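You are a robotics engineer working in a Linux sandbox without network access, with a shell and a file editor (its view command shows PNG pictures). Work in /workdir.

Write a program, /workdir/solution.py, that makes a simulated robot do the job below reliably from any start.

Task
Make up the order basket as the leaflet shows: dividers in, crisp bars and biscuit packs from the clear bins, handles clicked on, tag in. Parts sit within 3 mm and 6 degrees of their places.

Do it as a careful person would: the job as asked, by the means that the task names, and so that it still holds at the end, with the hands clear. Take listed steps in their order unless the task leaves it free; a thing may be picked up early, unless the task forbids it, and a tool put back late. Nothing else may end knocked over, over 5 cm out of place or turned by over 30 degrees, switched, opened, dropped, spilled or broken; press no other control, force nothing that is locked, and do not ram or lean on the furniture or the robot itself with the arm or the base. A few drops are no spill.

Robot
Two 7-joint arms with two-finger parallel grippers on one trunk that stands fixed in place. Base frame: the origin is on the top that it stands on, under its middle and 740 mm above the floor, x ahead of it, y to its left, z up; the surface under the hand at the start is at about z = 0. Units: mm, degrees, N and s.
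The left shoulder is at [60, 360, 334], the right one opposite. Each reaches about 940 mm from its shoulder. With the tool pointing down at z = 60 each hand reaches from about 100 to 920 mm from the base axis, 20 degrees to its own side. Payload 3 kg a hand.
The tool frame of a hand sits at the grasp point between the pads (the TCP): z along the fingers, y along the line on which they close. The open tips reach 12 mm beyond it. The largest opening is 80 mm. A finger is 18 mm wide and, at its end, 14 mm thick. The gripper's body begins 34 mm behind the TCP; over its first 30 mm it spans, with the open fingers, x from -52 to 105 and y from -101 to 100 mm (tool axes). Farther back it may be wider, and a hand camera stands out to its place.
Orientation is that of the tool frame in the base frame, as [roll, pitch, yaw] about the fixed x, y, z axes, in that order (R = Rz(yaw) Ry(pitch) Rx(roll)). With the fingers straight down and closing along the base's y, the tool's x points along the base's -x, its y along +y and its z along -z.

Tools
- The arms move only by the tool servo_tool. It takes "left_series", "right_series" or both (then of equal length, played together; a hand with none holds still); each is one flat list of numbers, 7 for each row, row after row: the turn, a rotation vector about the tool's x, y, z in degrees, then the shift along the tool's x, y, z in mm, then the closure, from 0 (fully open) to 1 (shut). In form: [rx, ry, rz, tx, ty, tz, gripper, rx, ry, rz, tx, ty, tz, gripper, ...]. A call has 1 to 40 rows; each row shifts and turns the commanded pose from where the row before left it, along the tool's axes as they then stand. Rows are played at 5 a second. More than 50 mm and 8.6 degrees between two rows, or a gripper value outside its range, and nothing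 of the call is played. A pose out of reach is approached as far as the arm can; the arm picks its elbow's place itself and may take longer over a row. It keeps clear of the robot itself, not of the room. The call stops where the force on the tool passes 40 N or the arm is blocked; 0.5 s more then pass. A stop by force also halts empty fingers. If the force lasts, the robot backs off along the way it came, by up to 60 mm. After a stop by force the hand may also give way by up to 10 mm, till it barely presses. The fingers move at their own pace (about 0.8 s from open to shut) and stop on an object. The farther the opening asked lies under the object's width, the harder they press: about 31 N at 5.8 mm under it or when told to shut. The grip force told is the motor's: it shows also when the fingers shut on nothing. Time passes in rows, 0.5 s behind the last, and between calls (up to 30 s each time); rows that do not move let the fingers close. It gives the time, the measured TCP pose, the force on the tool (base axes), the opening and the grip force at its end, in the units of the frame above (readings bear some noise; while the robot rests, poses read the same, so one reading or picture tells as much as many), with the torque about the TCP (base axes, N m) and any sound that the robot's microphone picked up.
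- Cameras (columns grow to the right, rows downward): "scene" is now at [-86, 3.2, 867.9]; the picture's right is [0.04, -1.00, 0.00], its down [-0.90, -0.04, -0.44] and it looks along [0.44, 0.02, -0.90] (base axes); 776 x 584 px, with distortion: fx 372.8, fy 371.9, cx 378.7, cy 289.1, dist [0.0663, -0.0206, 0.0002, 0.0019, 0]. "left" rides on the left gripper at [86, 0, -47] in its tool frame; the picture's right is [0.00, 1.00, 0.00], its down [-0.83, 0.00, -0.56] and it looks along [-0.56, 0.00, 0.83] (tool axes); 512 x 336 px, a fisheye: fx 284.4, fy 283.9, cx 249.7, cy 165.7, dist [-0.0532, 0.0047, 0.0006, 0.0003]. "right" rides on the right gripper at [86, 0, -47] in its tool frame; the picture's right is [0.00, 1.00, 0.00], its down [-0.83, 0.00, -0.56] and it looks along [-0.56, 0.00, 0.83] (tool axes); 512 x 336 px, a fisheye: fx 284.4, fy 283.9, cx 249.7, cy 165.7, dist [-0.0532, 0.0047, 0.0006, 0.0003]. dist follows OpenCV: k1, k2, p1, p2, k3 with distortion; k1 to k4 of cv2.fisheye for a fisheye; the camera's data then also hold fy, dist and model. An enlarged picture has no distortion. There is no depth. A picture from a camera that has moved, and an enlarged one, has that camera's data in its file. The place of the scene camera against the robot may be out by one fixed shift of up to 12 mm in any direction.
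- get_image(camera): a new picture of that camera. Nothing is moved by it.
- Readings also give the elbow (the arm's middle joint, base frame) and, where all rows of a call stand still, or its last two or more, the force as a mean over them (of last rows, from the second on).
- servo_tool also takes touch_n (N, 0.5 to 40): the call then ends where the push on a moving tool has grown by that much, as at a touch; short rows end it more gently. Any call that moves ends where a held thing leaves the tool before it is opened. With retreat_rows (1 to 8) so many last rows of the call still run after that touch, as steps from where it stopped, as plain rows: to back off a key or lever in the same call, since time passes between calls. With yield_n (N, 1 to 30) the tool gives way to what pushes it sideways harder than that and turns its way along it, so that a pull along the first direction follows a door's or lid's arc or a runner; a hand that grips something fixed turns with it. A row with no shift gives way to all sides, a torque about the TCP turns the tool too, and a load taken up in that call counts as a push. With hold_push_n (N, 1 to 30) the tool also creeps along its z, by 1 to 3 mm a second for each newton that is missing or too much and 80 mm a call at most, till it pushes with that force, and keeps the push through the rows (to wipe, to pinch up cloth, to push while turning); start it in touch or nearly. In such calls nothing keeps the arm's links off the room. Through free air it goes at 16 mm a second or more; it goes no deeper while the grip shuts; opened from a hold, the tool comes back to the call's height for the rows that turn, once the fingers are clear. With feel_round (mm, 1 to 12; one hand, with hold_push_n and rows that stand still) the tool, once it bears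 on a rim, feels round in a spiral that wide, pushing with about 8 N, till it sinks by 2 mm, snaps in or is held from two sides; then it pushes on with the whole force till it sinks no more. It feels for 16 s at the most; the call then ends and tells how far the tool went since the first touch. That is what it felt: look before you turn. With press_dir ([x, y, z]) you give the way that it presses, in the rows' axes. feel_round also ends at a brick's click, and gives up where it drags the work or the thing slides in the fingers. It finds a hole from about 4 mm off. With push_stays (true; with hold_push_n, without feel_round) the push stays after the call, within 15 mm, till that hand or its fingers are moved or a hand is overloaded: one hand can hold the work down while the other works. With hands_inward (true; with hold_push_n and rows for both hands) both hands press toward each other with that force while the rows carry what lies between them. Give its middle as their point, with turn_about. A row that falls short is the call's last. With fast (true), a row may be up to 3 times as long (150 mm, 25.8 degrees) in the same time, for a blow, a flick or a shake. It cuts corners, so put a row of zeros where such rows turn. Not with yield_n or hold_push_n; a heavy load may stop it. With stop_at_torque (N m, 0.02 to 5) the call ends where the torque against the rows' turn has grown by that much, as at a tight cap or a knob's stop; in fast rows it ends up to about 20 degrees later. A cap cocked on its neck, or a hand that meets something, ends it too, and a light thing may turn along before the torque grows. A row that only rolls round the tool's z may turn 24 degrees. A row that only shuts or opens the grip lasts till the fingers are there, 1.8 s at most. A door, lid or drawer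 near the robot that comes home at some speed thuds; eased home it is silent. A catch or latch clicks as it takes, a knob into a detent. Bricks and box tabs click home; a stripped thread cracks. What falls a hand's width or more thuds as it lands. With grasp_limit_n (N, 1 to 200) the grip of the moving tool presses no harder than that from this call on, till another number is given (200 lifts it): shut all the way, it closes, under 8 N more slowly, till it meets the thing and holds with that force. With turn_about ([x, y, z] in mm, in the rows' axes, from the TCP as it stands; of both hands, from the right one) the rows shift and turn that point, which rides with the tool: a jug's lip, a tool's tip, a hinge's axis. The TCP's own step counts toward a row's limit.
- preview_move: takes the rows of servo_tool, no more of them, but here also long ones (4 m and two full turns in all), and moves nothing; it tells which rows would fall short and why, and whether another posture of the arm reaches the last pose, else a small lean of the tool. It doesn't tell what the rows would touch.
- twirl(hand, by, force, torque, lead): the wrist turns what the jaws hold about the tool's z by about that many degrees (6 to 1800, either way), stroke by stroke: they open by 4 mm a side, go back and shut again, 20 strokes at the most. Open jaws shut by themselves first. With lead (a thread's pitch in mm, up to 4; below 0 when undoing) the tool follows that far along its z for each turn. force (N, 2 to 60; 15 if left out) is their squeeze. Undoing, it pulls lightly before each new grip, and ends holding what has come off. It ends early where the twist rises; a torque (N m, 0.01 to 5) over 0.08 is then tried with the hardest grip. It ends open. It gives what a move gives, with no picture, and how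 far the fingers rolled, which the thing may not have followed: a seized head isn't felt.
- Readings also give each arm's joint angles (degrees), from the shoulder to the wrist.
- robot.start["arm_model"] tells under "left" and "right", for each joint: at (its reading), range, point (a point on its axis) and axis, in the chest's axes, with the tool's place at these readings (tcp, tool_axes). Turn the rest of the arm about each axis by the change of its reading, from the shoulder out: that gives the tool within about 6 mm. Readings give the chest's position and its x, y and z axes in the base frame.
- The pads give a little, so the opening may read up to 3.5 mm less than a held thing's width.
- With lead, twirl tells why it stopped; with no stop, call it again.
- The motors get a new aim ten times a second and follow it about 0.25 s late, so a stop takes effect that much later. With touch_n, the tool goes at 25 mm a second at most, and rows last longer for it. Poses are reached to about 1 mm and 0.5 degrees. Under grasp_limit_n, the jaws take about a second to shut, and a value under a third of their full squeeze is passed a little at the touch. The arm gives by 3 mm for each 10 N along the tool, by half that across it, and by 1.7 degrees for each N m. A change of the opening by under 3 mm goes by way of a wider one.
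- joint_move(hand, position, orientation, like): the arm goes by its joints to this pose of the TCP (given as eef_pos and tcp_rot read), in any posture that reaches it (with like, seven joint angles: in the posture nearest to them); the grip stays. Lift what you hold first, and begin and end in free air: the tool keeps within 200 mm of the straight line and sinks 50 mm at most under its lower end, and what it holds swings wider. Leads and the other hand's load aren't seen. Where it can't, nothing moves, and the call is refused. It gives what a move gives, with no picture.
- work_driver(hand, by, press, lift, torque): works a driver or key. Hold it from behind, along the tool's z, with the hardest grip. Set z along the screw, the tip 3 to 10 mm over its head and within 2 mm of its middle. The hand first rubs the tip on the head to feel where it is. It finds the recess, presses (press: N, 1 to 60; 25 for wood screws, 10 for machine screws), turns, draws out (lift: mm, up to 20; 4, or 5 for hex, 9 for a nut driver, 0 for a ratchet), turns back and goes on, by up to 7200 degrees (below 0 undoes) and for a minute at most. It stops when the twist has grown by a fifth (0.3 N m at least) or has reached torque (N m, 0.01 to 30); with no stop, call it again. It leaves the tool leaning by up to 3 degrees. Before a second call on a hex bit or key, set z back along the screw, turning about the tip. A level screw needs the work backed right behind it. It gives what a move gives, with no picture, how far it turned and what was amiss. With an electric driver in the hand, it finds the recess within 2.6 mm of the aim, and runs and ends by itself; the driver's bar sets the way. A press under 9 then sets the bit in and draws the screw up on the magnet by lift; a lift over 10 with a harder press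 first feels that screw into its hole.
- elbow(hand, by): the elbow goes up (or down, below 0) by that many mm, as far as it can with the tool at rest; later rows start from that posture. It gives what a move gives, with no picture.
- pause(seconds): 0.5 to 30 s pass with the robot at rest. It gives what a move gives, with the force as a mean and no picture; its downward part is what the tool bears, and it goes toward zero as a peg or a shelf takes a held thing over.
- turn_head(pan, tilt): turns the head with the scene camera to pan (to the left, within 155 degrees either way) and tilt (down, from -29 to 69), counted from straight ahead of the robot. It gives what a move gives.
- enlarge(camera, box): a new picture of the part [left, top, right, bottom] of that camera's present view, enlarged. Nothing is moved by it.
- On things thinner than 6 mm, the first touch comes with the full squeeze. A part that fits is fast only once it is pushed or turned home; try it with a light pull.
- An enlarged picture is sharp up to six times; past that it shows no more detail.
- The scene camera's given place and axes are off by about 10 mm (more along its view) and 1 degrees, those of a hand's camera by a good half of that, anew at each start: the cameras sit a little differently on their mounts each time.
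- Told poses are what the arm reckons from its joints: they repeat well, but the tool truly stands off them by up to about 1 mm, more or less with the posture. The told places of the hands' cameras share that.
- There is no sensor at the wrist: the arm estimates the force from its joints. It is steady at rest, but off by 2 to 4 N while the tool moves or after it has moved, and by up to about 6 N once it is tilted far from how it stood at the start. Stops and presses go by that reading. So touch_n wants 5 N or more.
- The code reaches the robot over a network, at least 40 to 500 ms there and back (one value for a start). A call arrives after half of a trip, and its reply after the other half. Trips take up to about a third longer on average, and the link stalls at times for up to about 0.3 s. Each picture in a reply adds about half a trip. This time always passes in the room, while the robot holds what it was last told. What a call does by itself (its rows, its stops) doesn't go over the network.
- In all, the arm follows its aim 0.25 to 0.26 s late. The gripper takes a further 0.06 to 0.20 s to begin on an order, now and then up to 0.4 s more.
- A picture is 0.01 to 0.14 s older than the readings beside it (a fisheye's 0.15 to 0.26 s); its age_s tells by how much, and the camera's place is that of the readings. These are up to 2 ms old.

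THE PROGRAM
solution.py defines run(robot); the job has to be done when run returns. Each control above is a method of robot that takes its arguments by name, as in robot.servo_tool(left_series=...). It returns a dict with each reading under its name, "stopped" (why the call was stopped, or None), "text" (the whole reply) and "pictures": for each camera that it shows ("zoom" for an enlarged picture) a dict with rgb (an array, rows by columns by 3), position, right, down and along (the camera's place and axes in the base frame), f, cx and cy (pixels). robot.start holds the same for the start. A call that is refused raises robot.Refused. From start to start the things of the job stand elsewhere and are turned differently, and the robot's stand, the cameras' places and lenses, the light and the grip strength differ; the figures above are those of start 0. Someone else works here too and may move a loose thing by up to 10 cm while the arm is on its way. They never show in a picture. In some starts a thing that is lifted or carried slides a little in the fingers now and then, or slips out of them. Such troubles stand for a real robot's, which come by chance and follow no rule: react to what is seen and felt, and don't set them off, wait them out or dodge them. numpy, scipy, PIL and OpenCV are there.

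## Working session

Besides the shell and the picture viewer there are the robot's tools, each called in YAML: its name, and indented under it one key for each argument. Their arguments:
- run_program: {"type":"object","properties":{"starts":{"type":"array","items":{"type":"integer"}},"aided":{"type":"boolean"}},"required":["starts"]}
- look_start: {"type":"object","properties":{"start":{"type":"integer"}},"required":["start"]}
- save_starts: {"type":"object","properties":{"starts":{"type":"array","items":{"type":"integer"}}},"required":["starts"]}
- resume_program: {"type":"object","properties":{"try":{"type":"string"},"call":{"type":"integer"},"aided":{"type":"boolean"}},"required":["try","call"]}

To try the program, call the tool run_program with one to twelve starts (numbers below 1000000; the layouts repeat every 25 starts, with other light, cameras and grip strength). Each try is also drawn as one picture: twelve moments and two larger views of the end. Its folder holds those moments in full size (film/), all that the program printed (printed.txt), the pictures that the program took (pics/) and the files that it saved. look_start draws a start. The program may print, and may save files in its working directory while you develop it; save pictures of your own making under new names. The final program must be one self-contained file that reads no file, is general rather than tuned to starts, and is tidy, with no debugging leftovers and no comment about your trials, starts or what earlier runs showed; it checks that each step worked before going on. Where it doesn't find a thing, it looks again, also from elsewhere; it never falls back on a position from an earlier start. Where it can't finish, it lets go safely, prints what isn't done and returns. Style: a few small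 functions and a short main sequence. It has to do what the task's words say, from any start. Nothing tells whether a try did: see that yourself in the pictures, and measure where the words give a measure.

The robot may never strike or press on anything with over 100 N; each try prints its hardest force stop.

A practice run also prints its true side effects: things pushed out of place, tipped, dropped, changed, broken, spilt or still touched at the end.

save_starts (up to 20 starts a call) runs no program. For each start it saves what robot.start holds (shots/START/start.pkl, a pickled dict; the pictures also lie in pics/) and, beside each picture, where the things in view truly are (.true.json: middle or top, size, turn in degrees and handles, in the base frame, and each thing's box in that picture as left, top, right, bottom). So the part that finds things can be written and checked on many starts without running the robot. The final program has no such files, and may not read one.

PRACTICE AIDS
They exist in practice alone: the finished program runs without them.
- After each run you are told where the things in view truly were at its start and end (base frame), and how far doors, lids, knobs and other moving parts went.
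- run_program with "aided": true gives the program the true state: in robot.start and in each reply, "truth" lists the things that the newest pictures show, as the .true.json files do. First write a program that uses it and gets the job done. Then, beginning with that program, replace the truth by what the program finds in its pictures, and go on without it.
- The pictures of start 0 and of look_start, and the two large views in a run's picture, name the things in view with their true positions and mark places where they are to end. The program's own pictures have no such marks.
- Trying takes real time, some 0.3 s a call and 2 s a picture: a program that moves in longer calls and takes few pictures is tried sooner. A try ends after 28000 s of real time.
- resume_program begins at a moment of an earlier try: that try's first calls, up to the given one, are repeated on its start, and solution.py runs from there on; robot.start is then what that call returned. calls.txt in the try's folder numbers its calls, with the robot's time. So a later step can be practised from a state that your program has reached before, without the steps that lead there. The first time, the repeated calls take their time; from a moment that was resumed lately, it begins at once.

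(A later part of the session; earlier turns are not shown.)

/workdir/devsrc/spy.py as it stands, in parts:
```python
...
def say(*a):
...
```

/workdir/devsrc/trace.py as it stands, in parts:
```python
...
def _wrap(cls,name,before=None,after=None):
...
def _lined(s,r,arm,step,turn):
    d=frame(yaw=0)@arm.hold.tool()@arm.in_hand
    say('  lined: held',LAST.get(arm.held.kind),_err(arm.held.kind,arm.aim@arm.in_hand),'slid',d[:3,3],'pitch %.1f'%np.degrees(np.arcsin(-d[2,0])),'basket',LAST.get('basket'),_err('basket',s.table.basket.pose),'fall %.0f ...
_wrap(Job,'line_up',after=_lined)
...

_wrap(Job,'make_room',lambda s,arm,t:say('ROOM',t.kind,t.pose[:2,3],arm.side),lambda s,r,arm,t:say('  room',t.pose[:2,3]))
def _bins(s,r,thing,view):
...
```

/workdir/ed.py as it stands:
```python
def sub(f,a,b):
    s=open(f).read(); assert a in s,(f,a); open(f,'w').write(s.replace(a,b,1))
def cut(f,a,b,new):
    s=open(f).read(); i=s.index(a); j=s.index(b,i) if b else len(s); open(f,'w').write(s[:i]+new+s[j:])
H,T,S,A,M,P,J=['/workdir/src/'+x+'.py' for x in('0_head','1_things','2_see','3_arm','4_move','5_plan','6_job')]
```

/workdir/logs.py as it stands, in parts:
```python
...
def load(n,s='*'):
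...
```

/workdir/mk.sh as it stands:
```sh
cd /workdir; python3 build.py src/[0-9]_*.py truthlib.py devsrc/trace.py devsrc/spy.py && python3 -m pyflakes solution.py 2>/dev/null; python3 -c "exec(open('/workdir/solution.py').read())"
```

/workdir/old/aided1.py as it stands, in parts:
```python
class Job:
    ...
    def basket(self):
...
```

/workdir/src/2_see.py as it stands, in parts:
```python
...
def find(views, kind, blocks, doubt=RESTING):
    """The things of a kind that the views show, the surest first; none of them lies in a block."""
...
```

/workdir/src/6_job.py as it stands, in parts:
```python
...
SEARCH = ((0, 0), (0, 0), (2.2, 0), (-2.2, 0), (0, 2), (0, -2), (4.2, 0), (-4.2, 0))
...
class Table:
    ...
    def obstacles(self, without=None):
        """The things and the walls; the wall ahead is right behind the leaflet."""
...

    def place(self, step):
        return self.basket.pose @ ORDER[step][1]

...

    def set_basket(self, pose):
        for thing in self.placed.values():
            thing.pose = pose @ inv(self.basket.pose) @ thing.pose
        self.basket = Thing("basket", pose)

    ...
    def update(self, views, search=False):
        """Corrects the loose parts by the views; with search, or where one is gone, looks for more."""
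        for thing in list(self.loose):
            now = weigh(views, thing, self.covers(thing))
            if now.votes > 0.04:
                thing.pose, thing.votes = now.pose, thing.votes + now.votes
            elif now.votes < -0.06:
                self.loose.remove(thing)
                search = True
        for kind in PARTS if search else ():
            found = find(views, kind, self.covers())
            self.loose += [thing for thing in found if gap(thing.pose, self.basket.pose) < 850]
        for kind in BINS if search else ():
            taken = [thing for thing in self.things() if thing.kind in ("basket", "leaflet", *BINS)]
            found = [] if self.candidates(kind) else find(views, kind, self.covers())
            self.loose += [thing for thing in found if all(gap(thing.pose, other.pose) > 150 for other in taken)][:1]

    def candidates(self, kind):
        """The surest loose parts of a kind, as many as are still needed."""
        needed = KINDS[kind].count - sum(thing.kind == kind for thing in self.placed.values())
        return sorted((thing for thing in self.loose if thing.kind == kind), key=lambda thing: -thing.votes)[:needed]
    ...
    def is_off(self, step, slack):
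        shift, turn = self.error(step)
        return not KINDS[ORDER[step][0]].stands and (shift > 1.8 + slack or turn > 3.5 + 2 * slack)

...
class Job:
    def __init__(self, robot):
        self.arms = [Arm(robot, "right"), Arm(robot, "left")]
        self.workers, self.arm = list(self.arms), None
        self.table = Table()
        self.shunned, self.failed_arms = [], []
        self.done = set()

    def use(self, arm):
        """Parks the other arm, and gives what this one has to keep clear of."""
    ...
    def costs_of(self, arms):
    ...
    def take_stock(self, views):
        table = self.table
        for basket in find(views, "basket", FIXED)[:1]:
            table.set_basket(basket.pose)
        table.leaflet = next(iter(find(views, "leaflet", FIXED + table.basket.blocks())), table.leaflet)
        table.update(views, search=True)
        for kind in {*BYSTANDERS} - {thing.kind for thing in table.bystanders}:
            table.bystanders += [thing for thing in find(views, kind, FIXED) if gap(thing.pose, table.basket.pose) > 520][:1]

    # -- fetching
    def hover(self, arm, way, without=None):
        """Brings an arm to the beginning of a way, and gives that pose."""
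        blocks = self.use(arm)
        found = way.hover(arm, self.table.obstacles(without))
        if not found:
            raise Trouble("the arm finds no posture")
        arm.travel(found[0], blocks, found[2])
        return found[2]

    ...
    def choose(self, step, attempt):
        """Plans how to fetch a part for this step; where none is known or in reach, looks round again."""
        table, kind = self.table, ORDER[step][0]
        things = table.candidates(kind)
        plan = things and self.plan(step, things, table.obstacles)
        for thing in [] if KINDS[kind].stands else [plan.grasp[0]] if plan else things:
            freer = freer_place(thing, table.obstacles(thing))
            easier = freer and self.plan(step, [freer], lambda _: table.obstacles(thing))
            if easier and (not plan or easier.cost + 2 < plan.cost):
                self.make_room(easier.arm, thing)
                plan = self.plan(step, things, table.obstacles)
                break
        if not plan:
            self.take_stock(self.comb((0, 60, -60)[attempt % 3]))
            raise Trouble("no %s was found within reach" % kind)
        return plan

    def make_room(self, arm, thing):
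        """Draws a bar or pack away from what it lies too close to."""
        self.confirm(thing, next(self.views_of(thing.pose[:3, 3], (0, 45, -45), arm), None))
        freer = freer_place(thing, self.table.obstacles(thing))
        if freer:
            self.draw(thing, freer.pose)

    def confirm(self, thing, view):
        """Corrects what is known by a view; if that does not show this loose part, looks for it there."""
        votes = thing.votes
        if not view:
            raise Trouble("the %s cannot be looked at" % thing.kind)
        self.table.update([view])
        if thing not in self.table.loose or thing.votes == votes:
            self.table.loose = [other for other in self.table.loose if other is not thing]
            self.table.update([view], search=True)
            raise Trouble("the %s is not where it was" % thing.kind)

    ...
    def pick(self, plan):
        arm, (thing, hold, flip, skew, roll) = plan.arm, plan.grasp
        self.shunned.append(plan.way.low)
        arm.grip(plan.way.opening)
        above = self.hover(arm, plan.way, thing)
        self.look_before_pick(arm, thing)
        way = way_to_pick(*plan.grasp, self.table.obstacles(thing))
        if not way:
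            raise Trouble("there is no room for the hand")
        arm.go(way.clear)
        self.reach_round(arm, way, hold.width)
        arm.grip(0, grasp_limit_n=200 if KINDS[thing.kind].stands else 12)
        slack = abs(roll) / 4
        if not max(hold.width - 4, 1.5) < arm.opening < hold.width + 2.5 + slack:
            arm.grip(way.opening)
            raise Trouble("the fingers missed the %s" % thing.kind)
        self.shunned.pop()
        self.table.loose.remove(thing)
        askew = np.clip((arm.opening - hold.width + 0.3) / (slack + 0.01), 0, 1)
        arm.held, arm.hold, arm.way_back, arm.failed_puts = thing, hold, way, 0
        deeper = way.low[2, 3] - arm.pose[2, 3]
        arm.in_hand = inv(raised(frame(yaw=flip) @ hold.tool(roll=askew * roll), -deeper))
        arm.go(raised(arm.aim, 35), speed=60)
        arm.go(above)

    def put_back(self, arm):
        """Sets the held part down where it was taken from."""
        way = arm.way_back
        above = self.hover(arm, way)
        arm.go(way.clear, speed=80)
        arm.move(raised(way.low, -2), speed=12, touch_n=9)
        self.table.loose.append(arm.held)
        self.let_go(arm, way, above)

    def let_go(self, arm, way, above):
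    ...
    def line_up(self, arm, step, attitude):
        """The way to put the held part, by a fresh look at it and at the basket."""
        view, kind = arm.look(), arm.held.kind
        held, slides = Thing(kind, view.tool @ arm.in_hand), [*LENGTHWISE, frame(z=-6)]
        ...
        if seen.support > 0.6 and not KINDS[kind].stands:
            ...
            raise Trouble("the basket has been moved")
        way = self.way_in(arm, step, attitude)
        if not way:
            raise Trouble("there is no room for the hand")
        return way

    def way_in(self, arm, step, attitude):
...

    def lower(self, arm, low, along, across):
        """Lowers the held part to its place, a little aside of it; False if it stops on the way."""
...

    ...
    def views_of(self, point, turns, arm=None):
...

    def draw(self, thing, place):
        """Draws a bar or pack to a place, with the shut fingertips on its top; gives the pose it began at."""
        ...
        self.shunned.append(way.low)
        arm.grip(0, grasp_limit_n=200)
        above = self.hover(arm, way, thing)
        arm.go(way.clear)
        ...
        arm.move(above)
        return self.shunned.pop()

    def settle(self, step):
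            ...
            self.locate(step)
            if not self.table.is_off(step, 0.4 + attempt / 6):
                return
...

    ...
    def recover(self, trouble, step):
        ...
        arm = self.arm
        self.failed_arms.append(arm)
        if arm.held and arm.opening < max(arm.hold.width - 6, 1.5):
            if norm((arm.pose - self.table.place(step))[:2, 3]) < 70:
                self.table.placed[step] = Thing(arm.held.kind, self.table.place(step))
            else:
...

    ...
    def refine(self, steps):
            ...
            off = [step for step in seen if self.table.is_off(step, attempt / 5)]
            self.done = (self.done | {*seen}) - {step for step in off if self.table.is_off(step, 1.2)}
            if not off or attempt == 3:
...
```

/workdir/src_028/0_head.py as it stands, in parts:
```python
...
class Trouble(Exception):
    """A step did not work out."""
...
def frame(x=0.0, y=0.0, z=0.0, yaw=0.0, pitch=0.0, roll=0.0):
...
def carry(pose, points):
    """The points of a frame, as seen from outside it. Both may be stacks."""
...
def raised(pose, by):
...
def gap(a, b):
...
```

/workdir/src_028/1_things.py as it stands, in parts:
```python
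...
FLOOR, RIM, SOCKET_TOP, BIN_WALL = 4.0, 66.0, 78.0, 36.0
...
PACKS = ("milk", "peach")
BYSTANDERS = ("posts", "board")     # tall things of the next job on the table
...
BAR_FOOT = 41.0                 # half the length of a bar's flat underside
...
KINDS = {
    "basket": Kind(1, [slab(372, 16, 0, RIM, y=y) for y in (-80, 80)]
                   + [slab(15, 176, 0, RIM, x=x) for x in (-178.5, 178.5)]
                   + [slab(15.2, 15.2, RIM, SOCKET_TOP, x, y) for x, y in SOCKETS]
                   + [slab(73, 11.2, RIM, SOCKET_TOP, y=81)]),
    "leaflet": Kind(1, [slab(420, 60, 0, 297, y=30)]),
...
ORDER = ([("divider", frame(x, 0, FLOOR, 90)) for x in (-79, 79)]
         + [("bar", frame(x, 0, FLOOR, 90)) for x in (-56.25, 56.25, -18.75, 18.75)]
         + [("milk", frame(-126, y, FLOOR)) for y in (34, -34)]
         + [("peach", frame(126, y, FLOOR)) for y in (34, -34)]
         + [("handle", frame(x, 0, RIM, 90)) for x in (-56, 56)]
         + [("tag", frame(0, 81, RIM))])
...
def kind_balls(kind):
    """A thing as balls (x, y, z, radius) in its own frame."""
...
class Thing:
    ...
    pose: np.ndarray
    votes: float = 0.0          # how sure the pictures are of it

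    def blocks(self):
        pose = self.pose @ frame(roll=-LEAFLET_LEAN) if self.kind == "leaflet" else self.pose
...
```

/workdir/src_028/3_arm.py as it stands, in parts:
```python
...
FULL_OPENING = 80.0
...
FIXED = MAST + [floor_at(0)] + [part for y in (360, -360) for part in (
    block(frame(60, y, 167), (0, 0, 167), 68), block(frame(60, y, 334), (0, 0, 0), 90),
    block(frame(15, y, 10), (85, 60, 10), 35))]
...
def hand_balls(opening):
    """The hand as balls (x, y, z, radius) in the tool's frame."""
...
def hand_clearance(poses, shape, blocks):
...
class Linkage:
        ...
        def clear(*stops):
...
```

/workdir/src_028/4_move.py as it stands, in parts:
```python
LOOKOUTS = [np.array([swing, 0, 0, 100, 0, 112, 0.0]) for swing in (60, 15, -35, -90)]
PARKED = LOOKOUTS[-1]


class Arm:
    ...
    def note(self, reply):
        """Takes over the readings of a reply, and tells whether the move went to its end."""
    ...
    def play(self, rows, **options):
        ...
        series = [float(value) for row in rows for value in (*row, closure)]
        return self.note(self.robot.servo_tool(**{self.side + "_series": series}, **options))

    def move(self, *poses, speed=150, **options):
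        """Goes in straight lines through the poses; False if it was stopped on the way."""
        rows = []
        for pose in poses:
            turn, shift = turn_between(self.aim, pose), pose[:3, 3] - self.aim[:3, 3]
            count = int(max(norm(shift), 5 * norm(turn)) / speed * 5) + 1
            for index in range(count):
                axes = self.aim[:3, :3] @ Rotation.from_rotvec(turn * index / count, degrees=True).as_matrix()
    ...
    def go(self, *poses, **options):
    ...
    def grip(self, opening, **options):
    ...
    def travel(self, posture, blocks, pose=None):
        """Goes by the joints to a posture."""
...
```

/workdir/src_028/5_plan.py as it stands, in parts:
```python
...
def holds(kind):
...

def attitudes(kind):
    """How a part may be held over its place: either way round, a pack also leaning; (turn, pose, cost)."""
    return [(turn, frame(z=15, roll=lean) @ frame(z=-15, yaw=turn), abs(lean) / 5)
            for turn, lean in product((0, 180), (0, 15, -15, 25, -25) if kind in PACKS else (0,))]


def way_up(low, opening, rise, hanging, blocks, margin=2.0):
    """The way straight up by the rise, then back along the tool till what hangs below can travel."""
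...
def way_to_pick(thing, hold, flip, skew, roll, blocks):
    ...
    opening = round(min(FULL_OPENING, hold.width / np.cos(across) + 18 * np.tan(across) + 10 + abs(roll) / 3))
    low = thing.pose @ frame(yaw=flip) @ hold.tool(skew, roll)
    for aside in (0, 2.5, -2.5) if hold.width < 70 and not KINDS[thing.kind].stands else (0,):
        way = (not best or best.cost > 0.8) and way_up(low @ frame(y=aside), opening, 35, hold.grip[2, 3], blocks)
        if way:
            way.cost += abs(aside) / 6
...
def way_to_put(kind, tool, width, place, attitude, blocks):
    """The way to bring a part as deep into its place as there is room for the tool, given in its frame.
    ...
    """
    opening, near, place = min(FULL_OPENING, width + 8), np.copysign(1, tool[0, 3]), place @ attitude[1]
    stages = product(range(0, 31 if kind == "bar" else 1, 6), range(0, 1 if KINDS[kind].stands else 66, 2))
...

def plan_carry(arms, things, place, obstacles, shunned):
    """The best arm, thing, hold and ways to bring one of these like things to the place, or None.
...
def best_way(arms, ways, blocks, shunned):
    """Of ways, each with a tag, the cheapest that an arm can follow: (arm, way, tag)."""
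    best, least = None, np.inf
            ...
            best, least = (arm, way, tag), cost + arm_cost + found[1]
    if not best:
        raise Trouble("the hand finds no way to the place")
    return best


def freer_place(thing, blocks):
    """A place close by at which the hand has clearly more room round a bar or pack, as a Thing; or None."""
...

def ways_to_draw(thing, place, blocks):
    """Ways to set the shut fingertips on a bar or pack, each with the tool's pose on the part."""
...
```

```bash
cd /workdir && cat src/2_see.py
```

```text
# ------------------------------------------------------------------------------------- seeing

# Colours are (red over green, blue over green, lightness), in logarithms against the gripper's white.
# A paint has a cue, which is about 1 higher on it than around it, and its least and greatest colour.
PAINTS = {name: np.array(rows, np.float32) for name, rows in {
    "white": [(-4, 7, 7), (-0.08, -0.08, -0.4), (0.08, 0.12, 9)],
    "dark": [(0, 0, -7), (-9, -9, -9), (9, 9, 9)],
    "black": [(0, 0, -4), (-0.1, -0.1, -9), (0.1, 0.1, -0.55)],
    "slate": [(-5, 5, -3), (-0.13, -0.02, -1.1), (0.04, 0.15, -0.1)],
    "yellow": [(-2, -4, 0), (-0.02, -1.2, -0.6), (0.16, -0.3, 9)],
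    "red": [(3, 1, 0), (0.5, -0.25, -9), (9, 0.1, 9)],
    "orange": [(3, -3, 0), (0.15, -1.2, -9), (0.5, -0.25, 9)],
    "teal": [(-4, 2, -1), (-9, -0.25, -9), (0.02, 0.1, 0.05)],
    "pink": [(4, 5, 0), (0.15, 0.06, -9), (0.6, 0.4, 9)],
    "bluish": [(-9, 10, 1), (-0.14, 0.01, -0.6), (0.03, 0.18, 9)],
    "wood": [(4, -4, -1), (0.07, -0.38, -0.9), (0.26, -0.11, 0.2)],
    "clear": [(-9, 9, 0), (-0.07, -0.09, -0.6), (0.06, 0.09, 9)],
    "cream": [(0, -9, 3), (-0.08, -0.13, -0.5), (0.15, 0.1, 9)],
}.items()}
CAMERA = frame(86, 0, -47, pitch=-34.2) @ frame(yaw=90)      # in the tool's frame; z along the view
CELL = 4


def level(length, width, z, x=0.0, y=0.0):
    """The corners of a level rectangle."""
    return np.array(list(product((x - length / 2, x + length / 2), (y - width / 2, y + width / 2), (z - 0.1, z))))


def plate(length, bottom, top):
    return np.vstack([level(length, 4, bottom), level(length, 4, top)])


def pillow(length, top_length, width, height, bevel):
    """A sealed wrapper: a body that runs out into flat ends."""
    return np.vstack([level(length, width, height / 2), level(top_length, width - 2 * bevel, height),
                      level(top_length, width, height - bevel), level(top_length, width, bevel)])


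def bow():
    """The handle: a round tube on two square feet."""
    rings = [(side * (63 + (18 + 5 * np.cos(a)) * np.cos(t)), 5 * np.sin(a), 67 + (18 + 5 * np.cos(a)) * np.sin(t))
             for side, t, a in product((-1, 1), np.linspace(0, np.pi / 2, 7), np.linspace(-np.pi / 2, np.pi / 2, 5))]
    return np.vstack([rings, level(170, 8, 0.1), level(172, 4, 12), level(162, 10, 12)])


def figure(x, up, length, width, slant):
    """A drawing on the leaflet."""
    return carry(frame(roll=90 - LEAFLET_LEAN) @ frame(x, up, yaw=slant), level(length, width, 0))


# What each kind looks like: convex bodies and their paints.
LABEL = [(level(27.5, 41, 30), "cream"), (level(11, 34, 30, x=4.3), "dark")]
LOOKS = {
    "basket": [(level(372, 176, RIM), "white"), (level(342, 144, RIM), "dark"),
               (level(73.2, 11.2, SOCKET_TOP, y=81), "white"), (level(66.6, 4.6, 76, y=81), "dark")]
    + [(level(8.6, 8.6, 75.5, *at), "dark") for at in SOCKETS],
    "leaflet": [(figure(0, 148.5, 420, 297, 0), "white"), (figure(152, 62, 91, 43, 0), "dark"),
                (figure(48, 68, 78, 39, -16), "dark"), (figure(50, 195, 57, 40, -13), "orange")]
    + [(figure(x, up, 78, 38, -15), "dark") for x, up in ((-151, 188), (-50, 188), (150, 188), (-152, 44))],
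    "posts": [(np.vstack([level(122, 56, 0.1), level(122, 56, 8)]), "wood")],
    "board": [(np.vstack([level(240, 44, 0.1), level(240, 44, 20)]), "wood")],
    **{name: [(np.vstack([level(length - cut, width - 8 + cut, z) for cut in (0, 8) for z in (0.1, BIN_WALL)]), "clear")]
       for name, (length, width) in BINS.items()},
    "handle": [(bow(), "red")],
    "bar": [(pillow(125, 84, 29.2, 28, 4.5), "orange"), (level(60, 20.7, 26.8), "teal")],
    "peach": [(pillow(70, 29, 46, 30, 2), "pink")] + LABEL,
    "milk": [(pillow(70, 29, 46, 30, 2), "bluish")] + LABEL,
    "tag": [(plate(66, 0, 52), "yellow")],
    "divider": [(plate(142, 0, 56), "slate"), (plate(40, 56, 76), "slate")],
    "pads": [(np.array(list(product((-9, 9), (side * 41, side * 49), (-4.5, 10.2)))), "black") for side in (-1, 1)],
}


@lru_cache(None)
def edges(kind):
    """Points along the bodies' edges, as (n, 7, 3): place, step to the next, both faces' normals, paint."""
    found = []
    for corners, paint in LOOKS[kind]:
        hull = ConvexHull(corners)
        for face, corner in product(range(len(hull.simplices)), range(3)):
            other = hull.neighbors[face, corner]
            normals = hull.equations[[face, other], :3]
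            a, b = corners[np.delete(hull.simplices[face], corner)]
            if face < other and normals[0] @ normals[1] < 0.9999 and norm(b - a) > 0.5:
                count = int(np.clip(norm(b - a) / 4, 2, 40))
                found += [(a + (b - a) * (i + 0.5) / count, (b - a) / count, *normals, *PAINTS[paint])
                          for i in range(count)]
    x, y, z = np.array(found)[:, 0].T
    covered = {"pads": abs(y) < 44, "handle": (abs(x) < 76) & (z < 20), "divider": (abs(x) < 19.9) & (abs(z - 56) < 0.2),
               "basket": (z < 70) & ((abs(abs(x) - 56) < 14) | (abs(x) < 56) & (y > 0))}
    return np.array(found)[~covered.get(kind, z < -1)]


def contour(kind, eye):
    """The edge points on the outline as seen from the eye: places, steps, outward directions, paints."""
    places, steps, first, second = edges(kind).swapaxes(0, 1)[:4]
    sight = places - eye
    outward = np.cross(sight, steps)
    outward *= (np.sign((outward * (first + second)).sum(1)) / (norm(outward, axis=1) + 1e-9))[:, None]
    on = (first * sight).sum(1) * (second * sight).sum(1) < 0
    return places[on], steps[on], outward[on], edges(kind)[on, 4:]


def likeness(colours, paints):
    """1 for colours within the paints' range, falling to 0 outside it."""
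    beyond = np.maximum(paints[..., 1, :] - colours, colours - paints[..., 2, :]) * np.float32([12, 12, 5])
    return np.clip(1 - np.maximum(np.maximum(beyond[..., 0], beyond[..., 1]), beyond[..., 2]), 0, 1)


def hidden(eye, points, blocks):
    """Which points lie behind a block."""
    blocks = np.array(blocks)
    into, half = blocks[:, :12].reshape(-1, 3, 4), blocks[:, 12:15, None] + blocks[:, 15:, None]
    origin = (into @ [*eye, 1])[..., None]
    sight = into[..., :3] @ (points - eye).T + 1e-9
    a, b = (-half - origin) / sight, (half - origin) / sight
    enters, leaves = np.minimum(a, b).max(1), np.maximum(a, b).min(1)
    return ((enters < leaves) & (enters > 0) & (enters < 1 - 6 / norm(points - eye, axis=1))).any(0)


class View:
    """A hand camera's picture, with the poses of the camera and the tool."""

    def __init__(self, picture, fix, tool, opening):
        self.lens, self.told = picture, tool @ CAMERA
        self.told[:3, :3] = Rotation.from_matrix(np.c_[picture["right"], picture["down"], picture["along"]]).as_matrix()
        self.tool = self.told @ inv(CAMERA)
        self.hand = [block(tool @ frame(z=-60), (21, 105, 26))] + [
            block(tool @ frame(0, side * (opening / 2 + out), z), half, 1.5)
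            for side in (-1, 1) for out, z, half in ((8, 0, (10, 7, 12)), (20, -22, (11, 14, 16)))]
        self.correct(fix)
        rgb = cv2.GaussianBlur(picture["rgb"].astype(np.float32), (0, 0), 0.7)
        gripper = rgb[-len(rgb) // 5:].reshape(-1, 3)
        white = np.median(gripper[gripper.min(1) >= np.percentile(gripper.min(1), 70)], axis=0)
        self.image = np.log(rgb / (white + 1) + 0.2) @ np.float32([[1, 0, 1 / 3], [-1, -1, 1 / 3], [0, 1, 1 / 3]])

    def correct(self, fix):
        """Sets the camera's pose: the told one, moved by the fix."""
        self.pose = self.told @ fix
        self.corner = np.array([-200, self.pose[1, 3] - 640])

    def pixels(self, pose, points):
        """Where the points of a frame at this pose in the camera's frame show in the picture."""
        x, y, z = carry(pose, points).T
        lens, out = self.lens, np.hypot(x, y) + 1e-9
        angle = np.minimum(np.arctan2(out, z), 1.5)
        scale = angle * np.polyval([*lens["dist"][::-1], 1], angle ** 2) / out
        return np.c_[lens["cx"] + lens["f"] * x * scale, lens["cy"] + lens["fy"] * y * scale]

    def colours(self, pixels):
        return cv2.remap(self.image, pixels.astype(np.float32), None, cv2.INTER_LINEAR, borderValue=(np.nan,) * 3)

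    def plan(self, z):
        """The picture laid on the level plane at this height, in cells along x and y from the corner."""
        knots = self.corner + (np.indices((68, 80)).reshape(2, -1).T * 4 + 1.5) * CELL
        pixels = self.pixels(inv(self.pose) @ frame(z=z), np.pad(knots, ((0, 0), (0, 1))))
        return self.colours(cv2.resize(pixels.reshape(68, 80, 2), None, fx=4, fy=4))


@dataclass
class Sighting:
    pose: np.ndarray
    shown: float        # the share of the outline that is in view
    support: float      # the share of that on which the picture has a fitting edge
    firmness: float     # the same for its sides or for its ends, whichever is less
    matches: tuple
    label: float = 1.0  # for a pack, how well its label fits


def match(view, kind, pose, reach, blocks):
    """Looks for the picture's edges within reach (mm) of the outline of a thing at this pose."""
    seen = inv(view.pose) @ pose
    places, steps, outward, paints = contour(kind, inv(seen)[:3, 3])
    at = view.pixels(seen, places)
    along, out = view.pixels(seen, places + steps) - at, view.pixels(seen, places + outward) - at
    weights = np.minimum(norm(along, axis=1) / 3, 1)
    along /= norm(along, axis=1, keepdims=True) + 1e-9
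    normals = along[:, ::-1] * [1, -1]
    normals *= np.sign((normals * out).sum(1, keepdims=True))
    reaches = np.clip(reach * norm(out, axis=1, keepdims=True), 1.3, 30)
    span = int(reaches.max() + 1)
    lines = at[:, None] + np.arange(-span - 2, span + 3)[:, None] * normals[:, None]
    colours = sum(view.colours(lines + shift * along[:, None]) for shift in (-1, 0, 1)) / 3
    contrast = ((colours[:, :-2] - colours[:, 2:]) * paints[:, :1]).sum(2)
    before, here, after = contrast[:, :-2], contrast[:, 1:-1], contrast[:, 2:]
    peaks = (here >= before) & (here > after) & (here > 0.12)
    offsets = np.arange(-span, span + 1) + (after - before) / np.where(peaks, 4 * here - 2 * (before + after), np.inf)
    strength = np.tanh(here * 2) * likeness(colours[:, :-4], paints[:, None])
    merit = np.where(peaks & (np.abs(offsets) < reaches), strength * np.exp(-0.5 * (offsets / reaches) ** 2), 0)
    shown = np.isfinite(here[:, span])
    if kind != "pads":
        shown &= ~hidden(view.pose[:3, 3], carry(pose, places), blocks + view.hand)
    found = np.flatnonzero(shown & (merit.max(1) > 0))
    best = found, merit.argmax(1)[found]
    matches = (places[found], normals[found], at[found] + offsets[best][:, None] * normals[found],
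               weights[found] * strength[best])
    fitting, ends = np.minimum(strength[best] * 2, 1), np.abs(steps[:, 0]) < norm(steps, axis=1) / 2
    support, *parts = [(some[found] @ fitting) / (some[shown].sum() + 1)
                       for some in (weights, weights * ends, weights * ~ends)]
    return Sighting(pose, weights[shown].sum() / weights.sum(), support, min(parts), matches)


def misses(view, seen, matches):
    places, normals, pixels, _ = matches
    return ((view.pixels(seen, places) - pixels) * normals).sum(1)


def adjust(misses_at, weights, change, doubt, scale):
    """The change that best removes the misses, but for those far over the scale; doubt is how large it may be."""
    stiffness = np.diag(1 / np.square(doubt))
    for _ in range(3):
        now = misses_at(change)
        slopes = np.array([misses_at(change + step) - now for step in np.eye(len(change)) / 100]) * 100
        pulls = slopes * weights / (1 + (now / scale) ** 2)
        change = change - np.linalg.solve(pulls @ slopes.T + stiffness, pulls @ now + stiffness @ change)
    return change


def align(view, kind, pose, doubt, blocks, reaches=(7, 4, 2.5, 1.5)):
    """Fits a thing's outline to the picture. doubt is for x, y, z, yaw, pitch and roll in its own frame."""
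    change, seen = np.zeros(6), inv(view.pose) @ pose
    for reach in reaches:
        matches = match(view, kind, pose @ frame(*change), reach, blocks).matches
        change = adjust(lambda c: misses(view, seen @ frame(*c), matches), matches[3], change, doubt,
                        0.4 + reach / 4)
    return match(view, kind, pose @ frame(*change), 1.5, blocks)


@lru_cache(None)
def pattern(kind):
    """Pairs of points just inside and just outside a thing's outline, with their paints."""
    lean = LEAFLET_LEAN if kind == "leaflet" else 0 if KINDS[kind].stands else 90
    places, steps, outward, paints = contour(kind, (frame(roll=-lean) @ [300, -1e6, 400, 1])[:3])
    marks = np.cumsum(norm(steps, axis=1) * ((places[:, 2] > 14) | (kind in BYSTANDERS)))
    pick = np.searchsorted(marks, np.linspace(1, marks[-1] - 1, int(np.clip(marks[-1] / 14, 20, 70))))
    margin = (8 if kind in ("basket", "leaflet") else 4.5) * outward[pick]
    return places[pick] - margin, places[pick] + margin, paints[pick]


def suspects(view, kind):
    """The poses on the table at which the picture is most like a thing of this kind."""
    (inner, outer, paints), z = pattern(kind), KINDS[kind].rests_at
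    step = min(np.degrees(1.4 * norm(outer[0] - inner[0]) / 2 / norm(inner[:, :2], axis=1).max()), 12)
    yaws = np.arange(*{"leaflet": (-120, -60), "milk": (-180, 180), "pack bin": (-90, 0)}.get(kind, (-180, 0)), step)
    border, maps = 72, {}

    def shifted(point, paint):
        key = round((point[2] + z) / 6) * 6, paint.tobytes()
        if key not in maps:
            plan = view.plan(key[0])
            layers = np.float32([plan @ paint[0], likeness(plan, paint)])
            maps[key] = np.pad(layers, ((0, 0), (border, border), (border, border)), constant_values=np.nan)
        row, column = np.round(point[:2] / CELL).astype(int) + border
        return maps[key][:, row:row - 2 * border, column:column - 2 * border]

    scores = np.zeros((len(yaws), *view.plan(0).shape[:2]), np.float32)
    for score, yaw in zip(scores, yaws):
        for a, b, paint in zip(carry(frame(yaw=yaw), inner), carry(frame(yaw=yaw), outer), paints):
            (cue, like), around = shifted(a, paint), shifted(b, paint)[0]
            score += cv2.patchNaNs(np.clip(cue - around, -1, 1) * like, 0)
    best = scores.max(0) / len(paints)
    tops = np.argwhere((best == maximum_filter(best, 7)) & (best > 0.2))
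    tops = sorted(tops, key=lambda top: -best[tuple(top)])[:KINDS[kind].count + 3]
    return [frame(*view.corner + top * CELL, z, yaws[scores[:, top[0], top[1]].argmax()]) for top in tops]


RESTING = (10, 10, 1.5, 5, 0.3, 0.3)
ROUGHLY = (10, 10, 10, 5, 1, 1)
GRIPPED = (4, 0.6, 2, 1, 2, 0.6)


def label_fit(view, pose):
    """A pack's label is less blue than its wrapper, and dark where the lettering is: how well this holds."""
    x, y = np.mgrid[-27:28:1.5, -17:18:2].reshape(2, -1)
    top = np.c_[x, y, np.interp(np.abs(x), (14.5, 35), (30, 15))]
    _, blue, light = view.colours(view.pixels(inv(view.pose) @ pose, top)[None])[0].T
    shown, label, lettering = np.isfinite(light), np.abs(x) < 13.75, np.abs(x - 4.3) < 5.5
    if shown.mean() < 0.8:
        return 0.0
    return -(np.corrcoef(blue[shown], label[shown])[0, 1]
             + np.corrcoef(light[shown & label], lettering[shown & label])[0, 1]) / 2


def sight(view, thing, blocks, doubt=RESTING, **options):
    """Aligns a thing with the picture; a pack's label may lie either way round."""
    sightings = []
    for flip in (0, 180) if thing.kind in PACKS else (0,):
        seen = align(view, thing.kind, thing.pose @ frame(yaw=flip), doubt, blocks + thing.cover(), **options)
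        seen.label = label_fit(view, seen.pose) if thing.kind in PACKS else 1
        seen.pose = seen.pose @ frame(yaw=flip)
        sightings.append(seen)
    return max(sightings, key=lambda seen: seen.support + seen.label)


def sight_near(view, thing, blocks, doubt, moves):
    """The best sighting of a thing that may have made one of these moves, or None."""
    sightings = [sight(view, Thing(thing.kind, thing.pose @ move), blocks, doubt) for move in [frame(), *moves]]
    best = max(sightings, key=lambda seen: seen.support + seen.firmness + 2 * seen.label)
    return best if best.support > 0.4 and best.firmness > 0.3 and best.label > 0.45 and best.shown > 0.7 else None


def upright(pose, z):
    return frame(*pose[:2, 3], z, heading(pose))


def weigh(views, thing, blocks):
    """The thing as the views have it, with their votes for or against it."""
    votes, best = 0.0, (0, thing.pose)
    for view in views:
        if match(view, thing.kind, thing.pose, 1, blocks + thing.cover()).shown > 0.3:
            seen = sight(view, thing, blocks)
            weight = seen.shown ** 2 * min(1, 450 / gap(view.pose, thing.pose)) ** 2
            support = seen.support if gap(seen.pose, thing.pose) < 15 else 0
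            votes += weight * (max(support, 0.35) - 0.55)
            best = max(best, (weight * (support - 0.55), seen.pose), key=lambda entry: entry[0])
    return Thing(thing.kind, upright(best[1], KINDS[thing.kind].rests_at), votes)


def find(views, kind, blocks, doubt=RESTING):
    """The things of a kind that the views show, the surest first; none of them lies in a block."""
    sightings = [sight(view, Thing(kind, pose @ frame(yaw=flip)), blocks, doubt, reaches=(10, 6, 3.5, 2))
                 for view in views for pose in suspects(view, kind) for flip in (0, 180)[:1 + (kind == "basket")]]
    poses = []
    for seen in sorted(sightings, key=lambda seen: -seen.support * seen.shown ** 0.5):
        known = any(gap(seen.pose, pose) < 10 and norm(turn_between(seen.pose, pose)) < 10 for pose in poses)
        if seen.support > 0.55 and seen.shown > 0.35 and not known:
            poses.append(seen.pose)
    found = []
    for thing in sorted((weigh(views, Thing(kind, pose), blocks) for pose in poses), key=lambda thing: -thing.votes):
        if thing.votes > 0.04 and not thing.overlaps(blocks + [b for other in found for b in other.blocks()]):
            found.append(thing)
    return found


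def calibrate(views, basket):
    """How a camera truly sits against its told place, by the basket and the open pads; None if they do not tell."""
    def misses_at(change):
        fix, placed = frame(*change[:6]), basket @ frame(*change[6:8], 0, change[8])
        return np.concatenate([misses(view, inv(view.told @ fix) @ (view.tool if kind == "pads" else placed), matches)
                               for view, kind, matches in marks])

    change, marks = np.zeros(9), []
    for kind, reaches in (("basket", (20, 14, 9, 6, 4, 2.5, 1.5)), ("pads", (7, 4, 2.5, 1.5))):
        for view in views:
            view.correct(frame(*change[:6]))
            seen = align(view, kind, view.tool if kind == "pads" else basket, ROUGHLY, [], reaches)
            marks += [(view, kind, seen.matches)] * bool(seen.support > 0.62 and seen.shown > 0.5)
        if len(marks) < 3:
            return None
        for scale in (30, 3, 0.7):
            change = adjust(misses_at, np.concatenate([matches[3] for *_, matches in marks]), change,
                            (8, 8, 8, 1, 1, 1, 30, 30, 10), scale)
    return frame(*change[:6]) if np.median(np.abs(misses_at(change))) < 0.6 else None
```

```bash
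cd /workdir && cp -r src src_030 && cat > e31.py <<'EOF'
from ed import *
# A
sub(P,'''    low = thing.pose @ frame(yaw=flip) @ hold.tool(skew, roll)
    for aside''','''    low = thing.pose @ frame(yaw=flip) @ hold.tool(skew, roll)
    if hand_clearance(low, hand_balls(hold.width), blocks) < 0:
        return None
    for aside''')
# B
sub(M,'''        return self.note(self.robot.servo_tool(**{self.side + "_series": series}, **options))
''','''        try:
            return self.note(self.robot.servo_tool(**{self.side + "_series": series}, **options))
        except self.robot.Refused as refusal:
            self.aim = self.pose
            raise Trouble("the move was refused: %s" % refusal)
''')
sub(M,'''            count = int(max(norm(shift), 5 * norm(turn)) / speed * 5) + 1
''','''            count = min(int(max(norm(shift), 5 * norm(turn)) / speed * 5) + 1, MOST_ROWS // len(poses))
''')
sub(M,'''PARKED = LOOKOUTS[-1]
''','''PARKED = LOOKOUTS[-1]
MOST_ROWS = 40
''')
# C
cut(P,'def attitudes(kind):','def way_up','''def attitudes(kind):
    """How a part may be held over its place, as (turn, tilt, lean): a bar may tilt and a pack may lean."""
    return list(product((0, 180), range(-30, 31, 6) if kind == "bar" else (0,),
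                        (0, 15, -15, 25, -25) if kind in PACKS else (0,)))


''')
cut(P,'    opening, near, place = min(FULL','def plan_carry','''    (turn, tilt, lean), opening = attitude, min(FULL_OPENING, width + 8)
    if np.sign(tilt) * tool[0, 3] > 10:
        return None
    middle, slope = KINDS[kind].solids[0][0][2], np.radians(abs(tilt))
    resting = frame(z=BAR_FOOT * np.sin(slope) + middle * np.cos(slope), pitch=tilt, roll=lean) @ frame(z=-middle)
    falls = np.arange(0, 1 if KINDS[kind].stands else 66, 2)
    lows = place @ frame(yaw=turn) @ [frame(max(fall - 8, 0) * tilt / 35, 0, fall) for fall in falls] @ resting @ tool
    free = hand_clearance(lows, hand_balls(opening), blocks) > 2
    for fall, low in zip(falls[free][:6], lows[free]):
        foot = place[2, 3] + fall
        way = way_up(low, opening, max(15, SOCKET_TOP + 15 - foot), low[2, 3] - foot, blocks)
        if way:
            way.cost *= KINDS[kind].stands
            way.cost += abs(tilt) / 10 + abs(lean) / 5 + fall / (3 if kind == "bar" else 12)
            return way


''')
cut(J,'        way = self.way_in(arm, step, attitude)\n        if not way:','    def lower(self','''        ways = [(way.cost - 2 * (other == attitude), way) for way, other in self.ways_in(arm, step)
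                if way and norm(np.subtract(other, attitude)) < 13]
        if not ways:
            raise Trouble("there is no room for the hand")
        return min(ways, key=lambda entry: entry[0])[1]

    def ways_in(self, arm, step):
        """The way to put the held part, for each attitude; the tag keeps its face to the front."""
        kind, landing, blocks = arm.held.kind, self.table.landing(step), self.table.obstacles()
        return [(way_to_put(kind, inv(arm.in_hand), arm.hold.width, landing, attitude, blocks), attitude)
                for attitude in attitudes(kind)[:1 if kind == "tag" else None]]

    def put(self, arm, step):
        kind, table = arm.held.kind, self.table
        arm.failed_puts += 1
        found = best_way({arm: 0}, self.ways_in(arm, step), table.obstacles(), self.shunned)
        if not found:
            raise Trouble("the hand finds no way to the place")
        _, way, attitude = found
        above = self.hover(arm, way)
        way = self.line_up(arm, step, attitude)
        arm.go(way.clear)
        for along, across in SEARCH if KINDS[kind].stands else SEARCH[:1]:
            way = self.line_up(arm, step, attitude) if KINDS[kind].stands else way
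            if self.lower(arm, way.low, along, across):
                table.placed[step] = Thing(kind, table.place(step))
                return self.let_go(arm, way, above)
            arm.go(raised(arm.pose, way.clear[2, 3] - arm.pose[2, 3]), way.clear, speed=40)
        raise Trouble("the %s does not go in" % kind)

''')
# D
sub(J,'''        self.shunned, self.failed_arms = [], []
''','''        self.way, self.shunned, self.failed_arms = None, [], []
''')
sub(J,'''        blocks = self.use(arm)
        found = way.hover(''','''        self.way, blocks = way, self.use(arm)
        found = way.hover(''')
sub(J,'''        self.shunned.append(plan.way.low)
        arm.grip(plan.way.opening)
        above = self.hover(arm, plan.way, thing)
''','''        thing.tries += 1
        arm.grip(plan.way.opening)
        above, posture = self.hover(arm, plan.way, thing), arm.joints
''')
sub(J,'''        self.shunned.pop()
        self.table.loose.remove(thing)''','''        self.table.loose.remove(thing)''')
sub(J,'''= thing, hold, way, 0''','''= thing, hold, (way, above, posture), 0''')
sub(J,'''        way = arm.way_back
        above = self.hover(arm, way)
''','''        way, above, posture = arm.way_back
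        self.shunned.append(way.low)
        arm.travel(posture, self.use(arm), above)
''')
sub(J,'''        self.failed_arms.append(arm)
''','''        self.failed_arms.append(arm)
        self.shunned += [self.way.low] if self.way else []
        self.way = None
''')
sub(T,'''    votes: float = 0.0          # how sure the pictures are of it
''','''    votes: float = 0.0          # how sure the pictures are of it
    tries: int = 0              # how often a hand went for it
''')
# E
sub(P,'''that an arm can follow: (arm, way, tag)."""''','''that an arm can follow: (arm, way, tag) or None."""''')
sub(P,'''    if not best:
        raise Trouble("the hand finds no way to the place")
''','')
cut(P,'def freer_place','def ways_to_draw','''def freer_places(thing, blocks, least_gain):
    """Places close by at which the hand has more room round a bar or pack, as Things, the best first."""
    tools = np.array([frame(yaw=flip) @ hold.tool()
                      for hold, flip in product(holds(thing.kind), (0, 180)) if hold.cost < 2.5])
    hand, blocks, found = hand_balls(KINDS[thing.kind].width + 10), blocks + FIXED, []

    def ease(pose):
        from_shoulder = min(np.hypot(pose[0, 3] - 60, abs(pose[1, 3]) - 360), 260)
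        room = hand_clearance(pose @ tools, hand, blocks).clip(-8, 8).mean()
        return room + from_shoulder / 25 - gap(pose, thing.pose) / 40

    for along, across in list(product((0, 18, -18, 36, -36), (0, 14, -14, 26, -26)))[1:]:
        pose = thing.pose @ frame(along, across)
        room = hand_clearance(raised(np.linspace(thing.pose, pose, 6), 8), kind_balls(thing.kind), blocks)
        if room.min() > min(room[0] - 0.5, 4) and room[-1] > 4:
            found.append((ease(pose) - ease(thing.pose), pose))
    return [Thing(thing.kind, pose) for gain, pose in sorted(found, key=lambda entry: -entry[0]) if gain > least_gain]


''')
cut(J,'            freer = freer_place(thing, table.obstacles(thing))','        if not plan:\n            self.take','''            if self.make_room(step, thing, plan.cost + thing.tries if plan else np.inf):
                plan = self.plan(step, things, table.obstacles)
                break
''')
cut(J,'    def make_room','    def confirm','''    def make_room(self, step, thing, cost):
        """Draws a bar or pack to where it can be fetched for clearly less than this cost; tells whether it did."""
        blocks, awkward = self.table.obstacles(thing), cost > 11 or thing.tries
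        for freer in freer_places(thing, blocks, -1.5 if awkward else 0.5)[:5 if awkward else 1]:
            easier = self.plan(step, [freer], lambda _: blocks)
            if easier and easier.cost + 2 < cost and self.way_to_draw(thing, freer.pose):
                self.confirm(thing, next(self.views_of(thing.pose[:3, 3], (0, 45, -45), easier.arm), None))
                self.draw(thing, freer.pose)
                return True

''')
cut(J,'    def draw(self','        arm.grip(0, grasp_limit_n=200)\n        above','''    def way_to_draw(self, thing, place):
        blocks = self.table.obstacles(thing)
        return best_way(self.costs_of(self.arms), ways_to_draw(thing, place, blocks), blocks, self.shunned)

    def draw(self, thing, place):
        """Draws a bar or pack to a place, with the shut fingertips on its top; gives the pose it began at."""
        found = self.way_to_draw(thing, place)
        if not found:
            raise Trouble("the hand finds no way to the %s" % thing.kind)
        arm, way, tool = found
''')
sub(J,'        return self.shunned.pop()\n','        return way.low\n')
# F
sub(J,'''        for kind in {*BYSTANDERS} - {thing.kind for thing in table.bystanders}:
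            table.bystanders += [thing for thing in find(views, kind, FIXED) if gap(thing.pose, table.basket.pose) > 520][:1]
''','')
sub(J,'''for other in taken)][:1]
''','''for other in taken)][:1]
        for kind in BYSTANDERS:
            found = [] if any(thing.kind == kind for thing in self.bystanders) else find(views, kind, FIXED)
            self.bystanders += [thing for thing in found if gap(thing.pose, self.basket.pose) > 520][:1]
''')
# G
cut(J,'    def place(self, step):','    def set_basket','''    def place(self, step, outward=0.8):
        """A part's place; an outer bar keeps a little farther from the rib beside its lane."""
        kind, place = ORDER[step]
        outer = kind == "bar" and abs(place[0, 3]) > 40
        return self.basket.pose @ frame(outward * np.sign(place[0, 3]) * outer) @ place

    def landing(self, step):
        return self.place(step, outward=2)

''')
sub(J,'shift > 1.8 + slack or turn > 3.5 + 2 * slack','shift > 1.6 + slack or turn > 3.2 + 2 * slack')
sub(J,'0.4 + attempt / 6','0.6 + attempt / 6')
sub(J,'is_off(step, 1.2)','is_off(step, 1.4)')
D='/workdir/devsrc/trace.py'
sub(D,"""(r.low@arm.in_hand)[2,3]-s.table.place(step)[2,3],""","""carry(r.low@arm.in_hand,np.array([[41,0,0],[-41,0,0]]))[:,2].min()-s.table.place(step)[2,3],""")
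sub(D,"turn[0]+turn[2]","turn[0]")
sub(D,"""_wrap(Job,'make_room',lambda s,arm,t:say('ROOM',t.kind,t.pose[:2,3],arm.side),lambda s,r,arm,t:say('  room',t.pose[:2,3]))""",
"""_wrap(Job,'make_room',lambda s,step,t,c:LAST.__setitem__('room',t.pose[:2,3].copy()),lambda s,r,step,t,c:r and say('ROOM',t.kind,LAST['room'],'cost',float(c),'to',t.pose[:2,3]))""")
EOF
python3 e31.py && sh mk.sh && cat pt2.py state.py | head -70
```

```text
from pt import *
for s in map(int,sys.argv[1:]):
    T,arms=table(s); out=[]; T0=time.time(); A={a:0 for a in arms}
    fmt=lambda p:p and '%s %.1f/%.1f %s %d %d %s'%(p.arm.side[0],p.cost,p.way.cost,p.grasp[1].grip[[0,2],3],p.grasp[1].pitch,p.grasp[1].width,p.grasp[2:])
    for step,(kind,place) in enumerate(ORDER):
        todo=T.candidates(kind)
        if KINDS[kind].stands: th=todo[0]
        else:
            p=plan_carry(A,todo,T.landing(step),T.obstacles,[]); th=p.grasp[0] if p else todo[0]
            f=freer_place(th,T.obstacles(th)); e=f and plan_carry(A,[f],T.landing(step),lambda _:T.obstacles(th),[])
            if not p or e and e.cost+2<p.cost:
                try: w=best_way(A,ways_to_draw(th,f.pose,T.obstacles(th)),T.obstacles(th),[]); w='draw %s %.1f'%(w[0].side[0],w[1].cost+gap(th.pose,f.pose)/3)
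                except Trouble: w='NO DRAW'
                out.append('  %s %s %s -> %s %s %s'%(kind,th.pose[:2,3].round(),fmt(p),(inv(th.pose)@f.pose)[:2,3].round(),fmt(e),w))
            elif any(p.grasp[3:]) or p.grasp[1].width>70: out.append('     stays %s %s %s %s'%(kind,th.pose[:2,3].round(),fmt(p),fmt(e)))
        T.loose.remove(th); T.placed[step]=Thing(kind,T.place(step))
    print('==',s,'%.0fs'%(time.time()-T0),'\n'+'\n'.join(out) if out else '',flush=True)
from vlib import *
def state(r,s,n):
    L=load(r,s); l=min(L,key=lambda l:abs(l['n']-n)); ex=l['extra']
    st=pickle.load(open('shots/0/start.pkl','rb')) if not os.path.exists(f'shots/{s}/start.pkl') else pickle.load(open(f'shots/{s}/start.pkl','rb'))
    class Rb: start=st
    job=Job(Rb); T=job.table; placed=list(ex['placed'].values())
    for k,p in ex['things']:
        t=Thing(k,p.copy(),1)
        if k=='basket': T.basket=t
        elif k=='leaflet': T.leaflet=t
        elif not any(np.allclose(p,q) for q in placed): T.loose.append(t)
    T.placed={k:Thing(ORDER[k][0],p.copy()) for k,p in ex['placed'].items()}
    for a in job.arms:
        a.joints=np.array(l['read'][a.side+'_joint angles'])
        if a.side==l['name']: job.arm=a
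    return job,l
```

```bash
cd /workdir && cat pt.py; cat vlib.py | head -30; nproc; python3 -c "
import pickle; T=pickle.load(open('tables.pkl','rb')); print(type(T), list(T)[:40])"
```

```text
from vlib import *
class R: pass
TABLES=pickle.load(open('tables.pkl','rb'))
def table(s):
    d=TABLES[s]; r=R(); r.start=pickle.load(open(f'shots/{s}/start.pkl','rb'))
    arms=[Arm(r,h) for h in d['workers']]
    for a in arms: a.joints=PARKED
    T=Table(); W=[Thing(k,p.copy(),1) for k,p in d['things']]; T.basket,T.leaflet,T.loose=W[0],W[1],W[2:]; T.bystanders=[Thing(*b) for b in d['by']]
    return T,arms
def wallgap(T,th):
    B=[b for t in T.loose if t.kind in BINS for b in t.blocks()]; k=kind_balls(th.kind)
    return clearance(carry(th.pose,k[:,:3]),k[:,3],B)
if __name__=='__main__':
  for s in map(int,sys.argv[1:]):
    T,arms=table(s); out=[]; T0=time.time()
    for step,(kind,place) in enumerate(ORDER):
        t0=time.time(); todo=T.candidates(kind)
        p=plan_carry({a:0 for a in arms},todo,T.landing(step),T.obstacles,[])
        if not p: th=todo[0]; out.append('  %s NO PLAN %s'%(kind,[(*t.pose[:2,3].round().tolist(),round(wallgap(T,t))) for t in todo]))
        else:
            th,h=p.grasp[:2]
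            if wallgap(T,th)<20 and (any(p.grasp[3:]) or h.width>70 or h.cost>3 or (kind=="bar" and step<4 and abs(h.grip[0,3])<40)) or len(sys.argv)==2: out.append('  %s %s gap %.0f %s cost %.1f pick %.1f hold %s %d %d %s'%(kind,th.pose[:2,3].round(),wallgap(T,th),p.arm.side[0],p.cost,p.way.cost,h.grip[[0,2],3],h.pitch,h.width,p.grasp[2:]))
        T.loose.remove(th); T.placed[step]=Thing(kind,T.place(step))
    print('==',s,'%.0fs'%(time.time()-T0),'\n'+'\n'.join(out) if out else '',flush=True)
import pickle,sys,time,os
from logs import *
for f in ('src/0_head.py','src/1_things.py','src/2_see.py','src/3_arm.py','src/4_move.py','src/5_plan.py','src/6_job.py','truthlib.py'): exec(compile(open('/workdir/'+f).read(),f,'exec'))
np.set_printoptions(precision=2,suppress=True,linewidth=170)
def fingers(tool,opening):
    return [block(tool@frame(0,s*(opening/2+8),0),(11,9,13),1) for s in(-1,1)]+[block(tool@frame(0,s*(opening/2+20),-22),(11,14,16),1) for s in(-1,1)]+[block(tool@frame(0,0,-60),(21,105,26),1)]
def mkview(l,fix=None):
    tool=told_pose(l['read'],l['name'])
    return View(pic(l),l.get('extra',{}).get('fix',np.eye(4)) if fix is None else fix,tool,l['read'][l['name']+'_opening'])
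def draw(view,im,kind,pose,col=(0,255,0),sc=1,s=None):
    seen=inv(view.pose)@pose; P=contour(kind,inv(seen)[:3,3])[0]
    for p in view.pixels(seen,P): cv2.circle(im,tuple(np.round((p+.5)*sc*16-8).astype(int).tolist()),8,col,-1,cv2.LINE_AA,4)
    if s:
        for p in s.matches[2]: cv2.circle(im,tuple(np.round((p+.5)*sc*16-8).astype(int).tolist()),8,(255,0,255),-1,cv2.LINE_AA,4)
def err(a,b,sym=180):
    e=inv(b)@a; return np.r_[e[:3,3],(heading(e)+sym/2)%sym-sym/2]
def truths(l): return [t for t in map(true_thing,l['truth']) if t]
def shotlog(s,c):
    import json
    st=pickle.load(open(f'/workdir/shots/{s}/start.pkl','rb'))
    return dict(name=c,tag='start',read=st,pic={k:v for k,v in st['pictures'][c].items() if k!='rgb'},file=f'/workdir/shots/{s}/pics/000_{c}.png',truth=json.load(open(f'/workdir/shots/{s}/pics/000_{c}.true.json'))['things'])
def holder(kind,pose): return [block(pose@frame(z=2),(100,22,10))] if kind in KINDS and KINDS[kind].stands and pose[2,3]<20 else []
def zof(kind): return 8 if kind in KINDS and KINDS[kind].stands else 2 if kind in('bar',)+PACKS else 0
2
<class 'dict'> [1, 4, 5, 11, 12, 14, 17, 19, 20, 21, 22, 23, 18, 0, 2, 3, 6, 7, 8, 9, 10, 13, 15, 16]
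```

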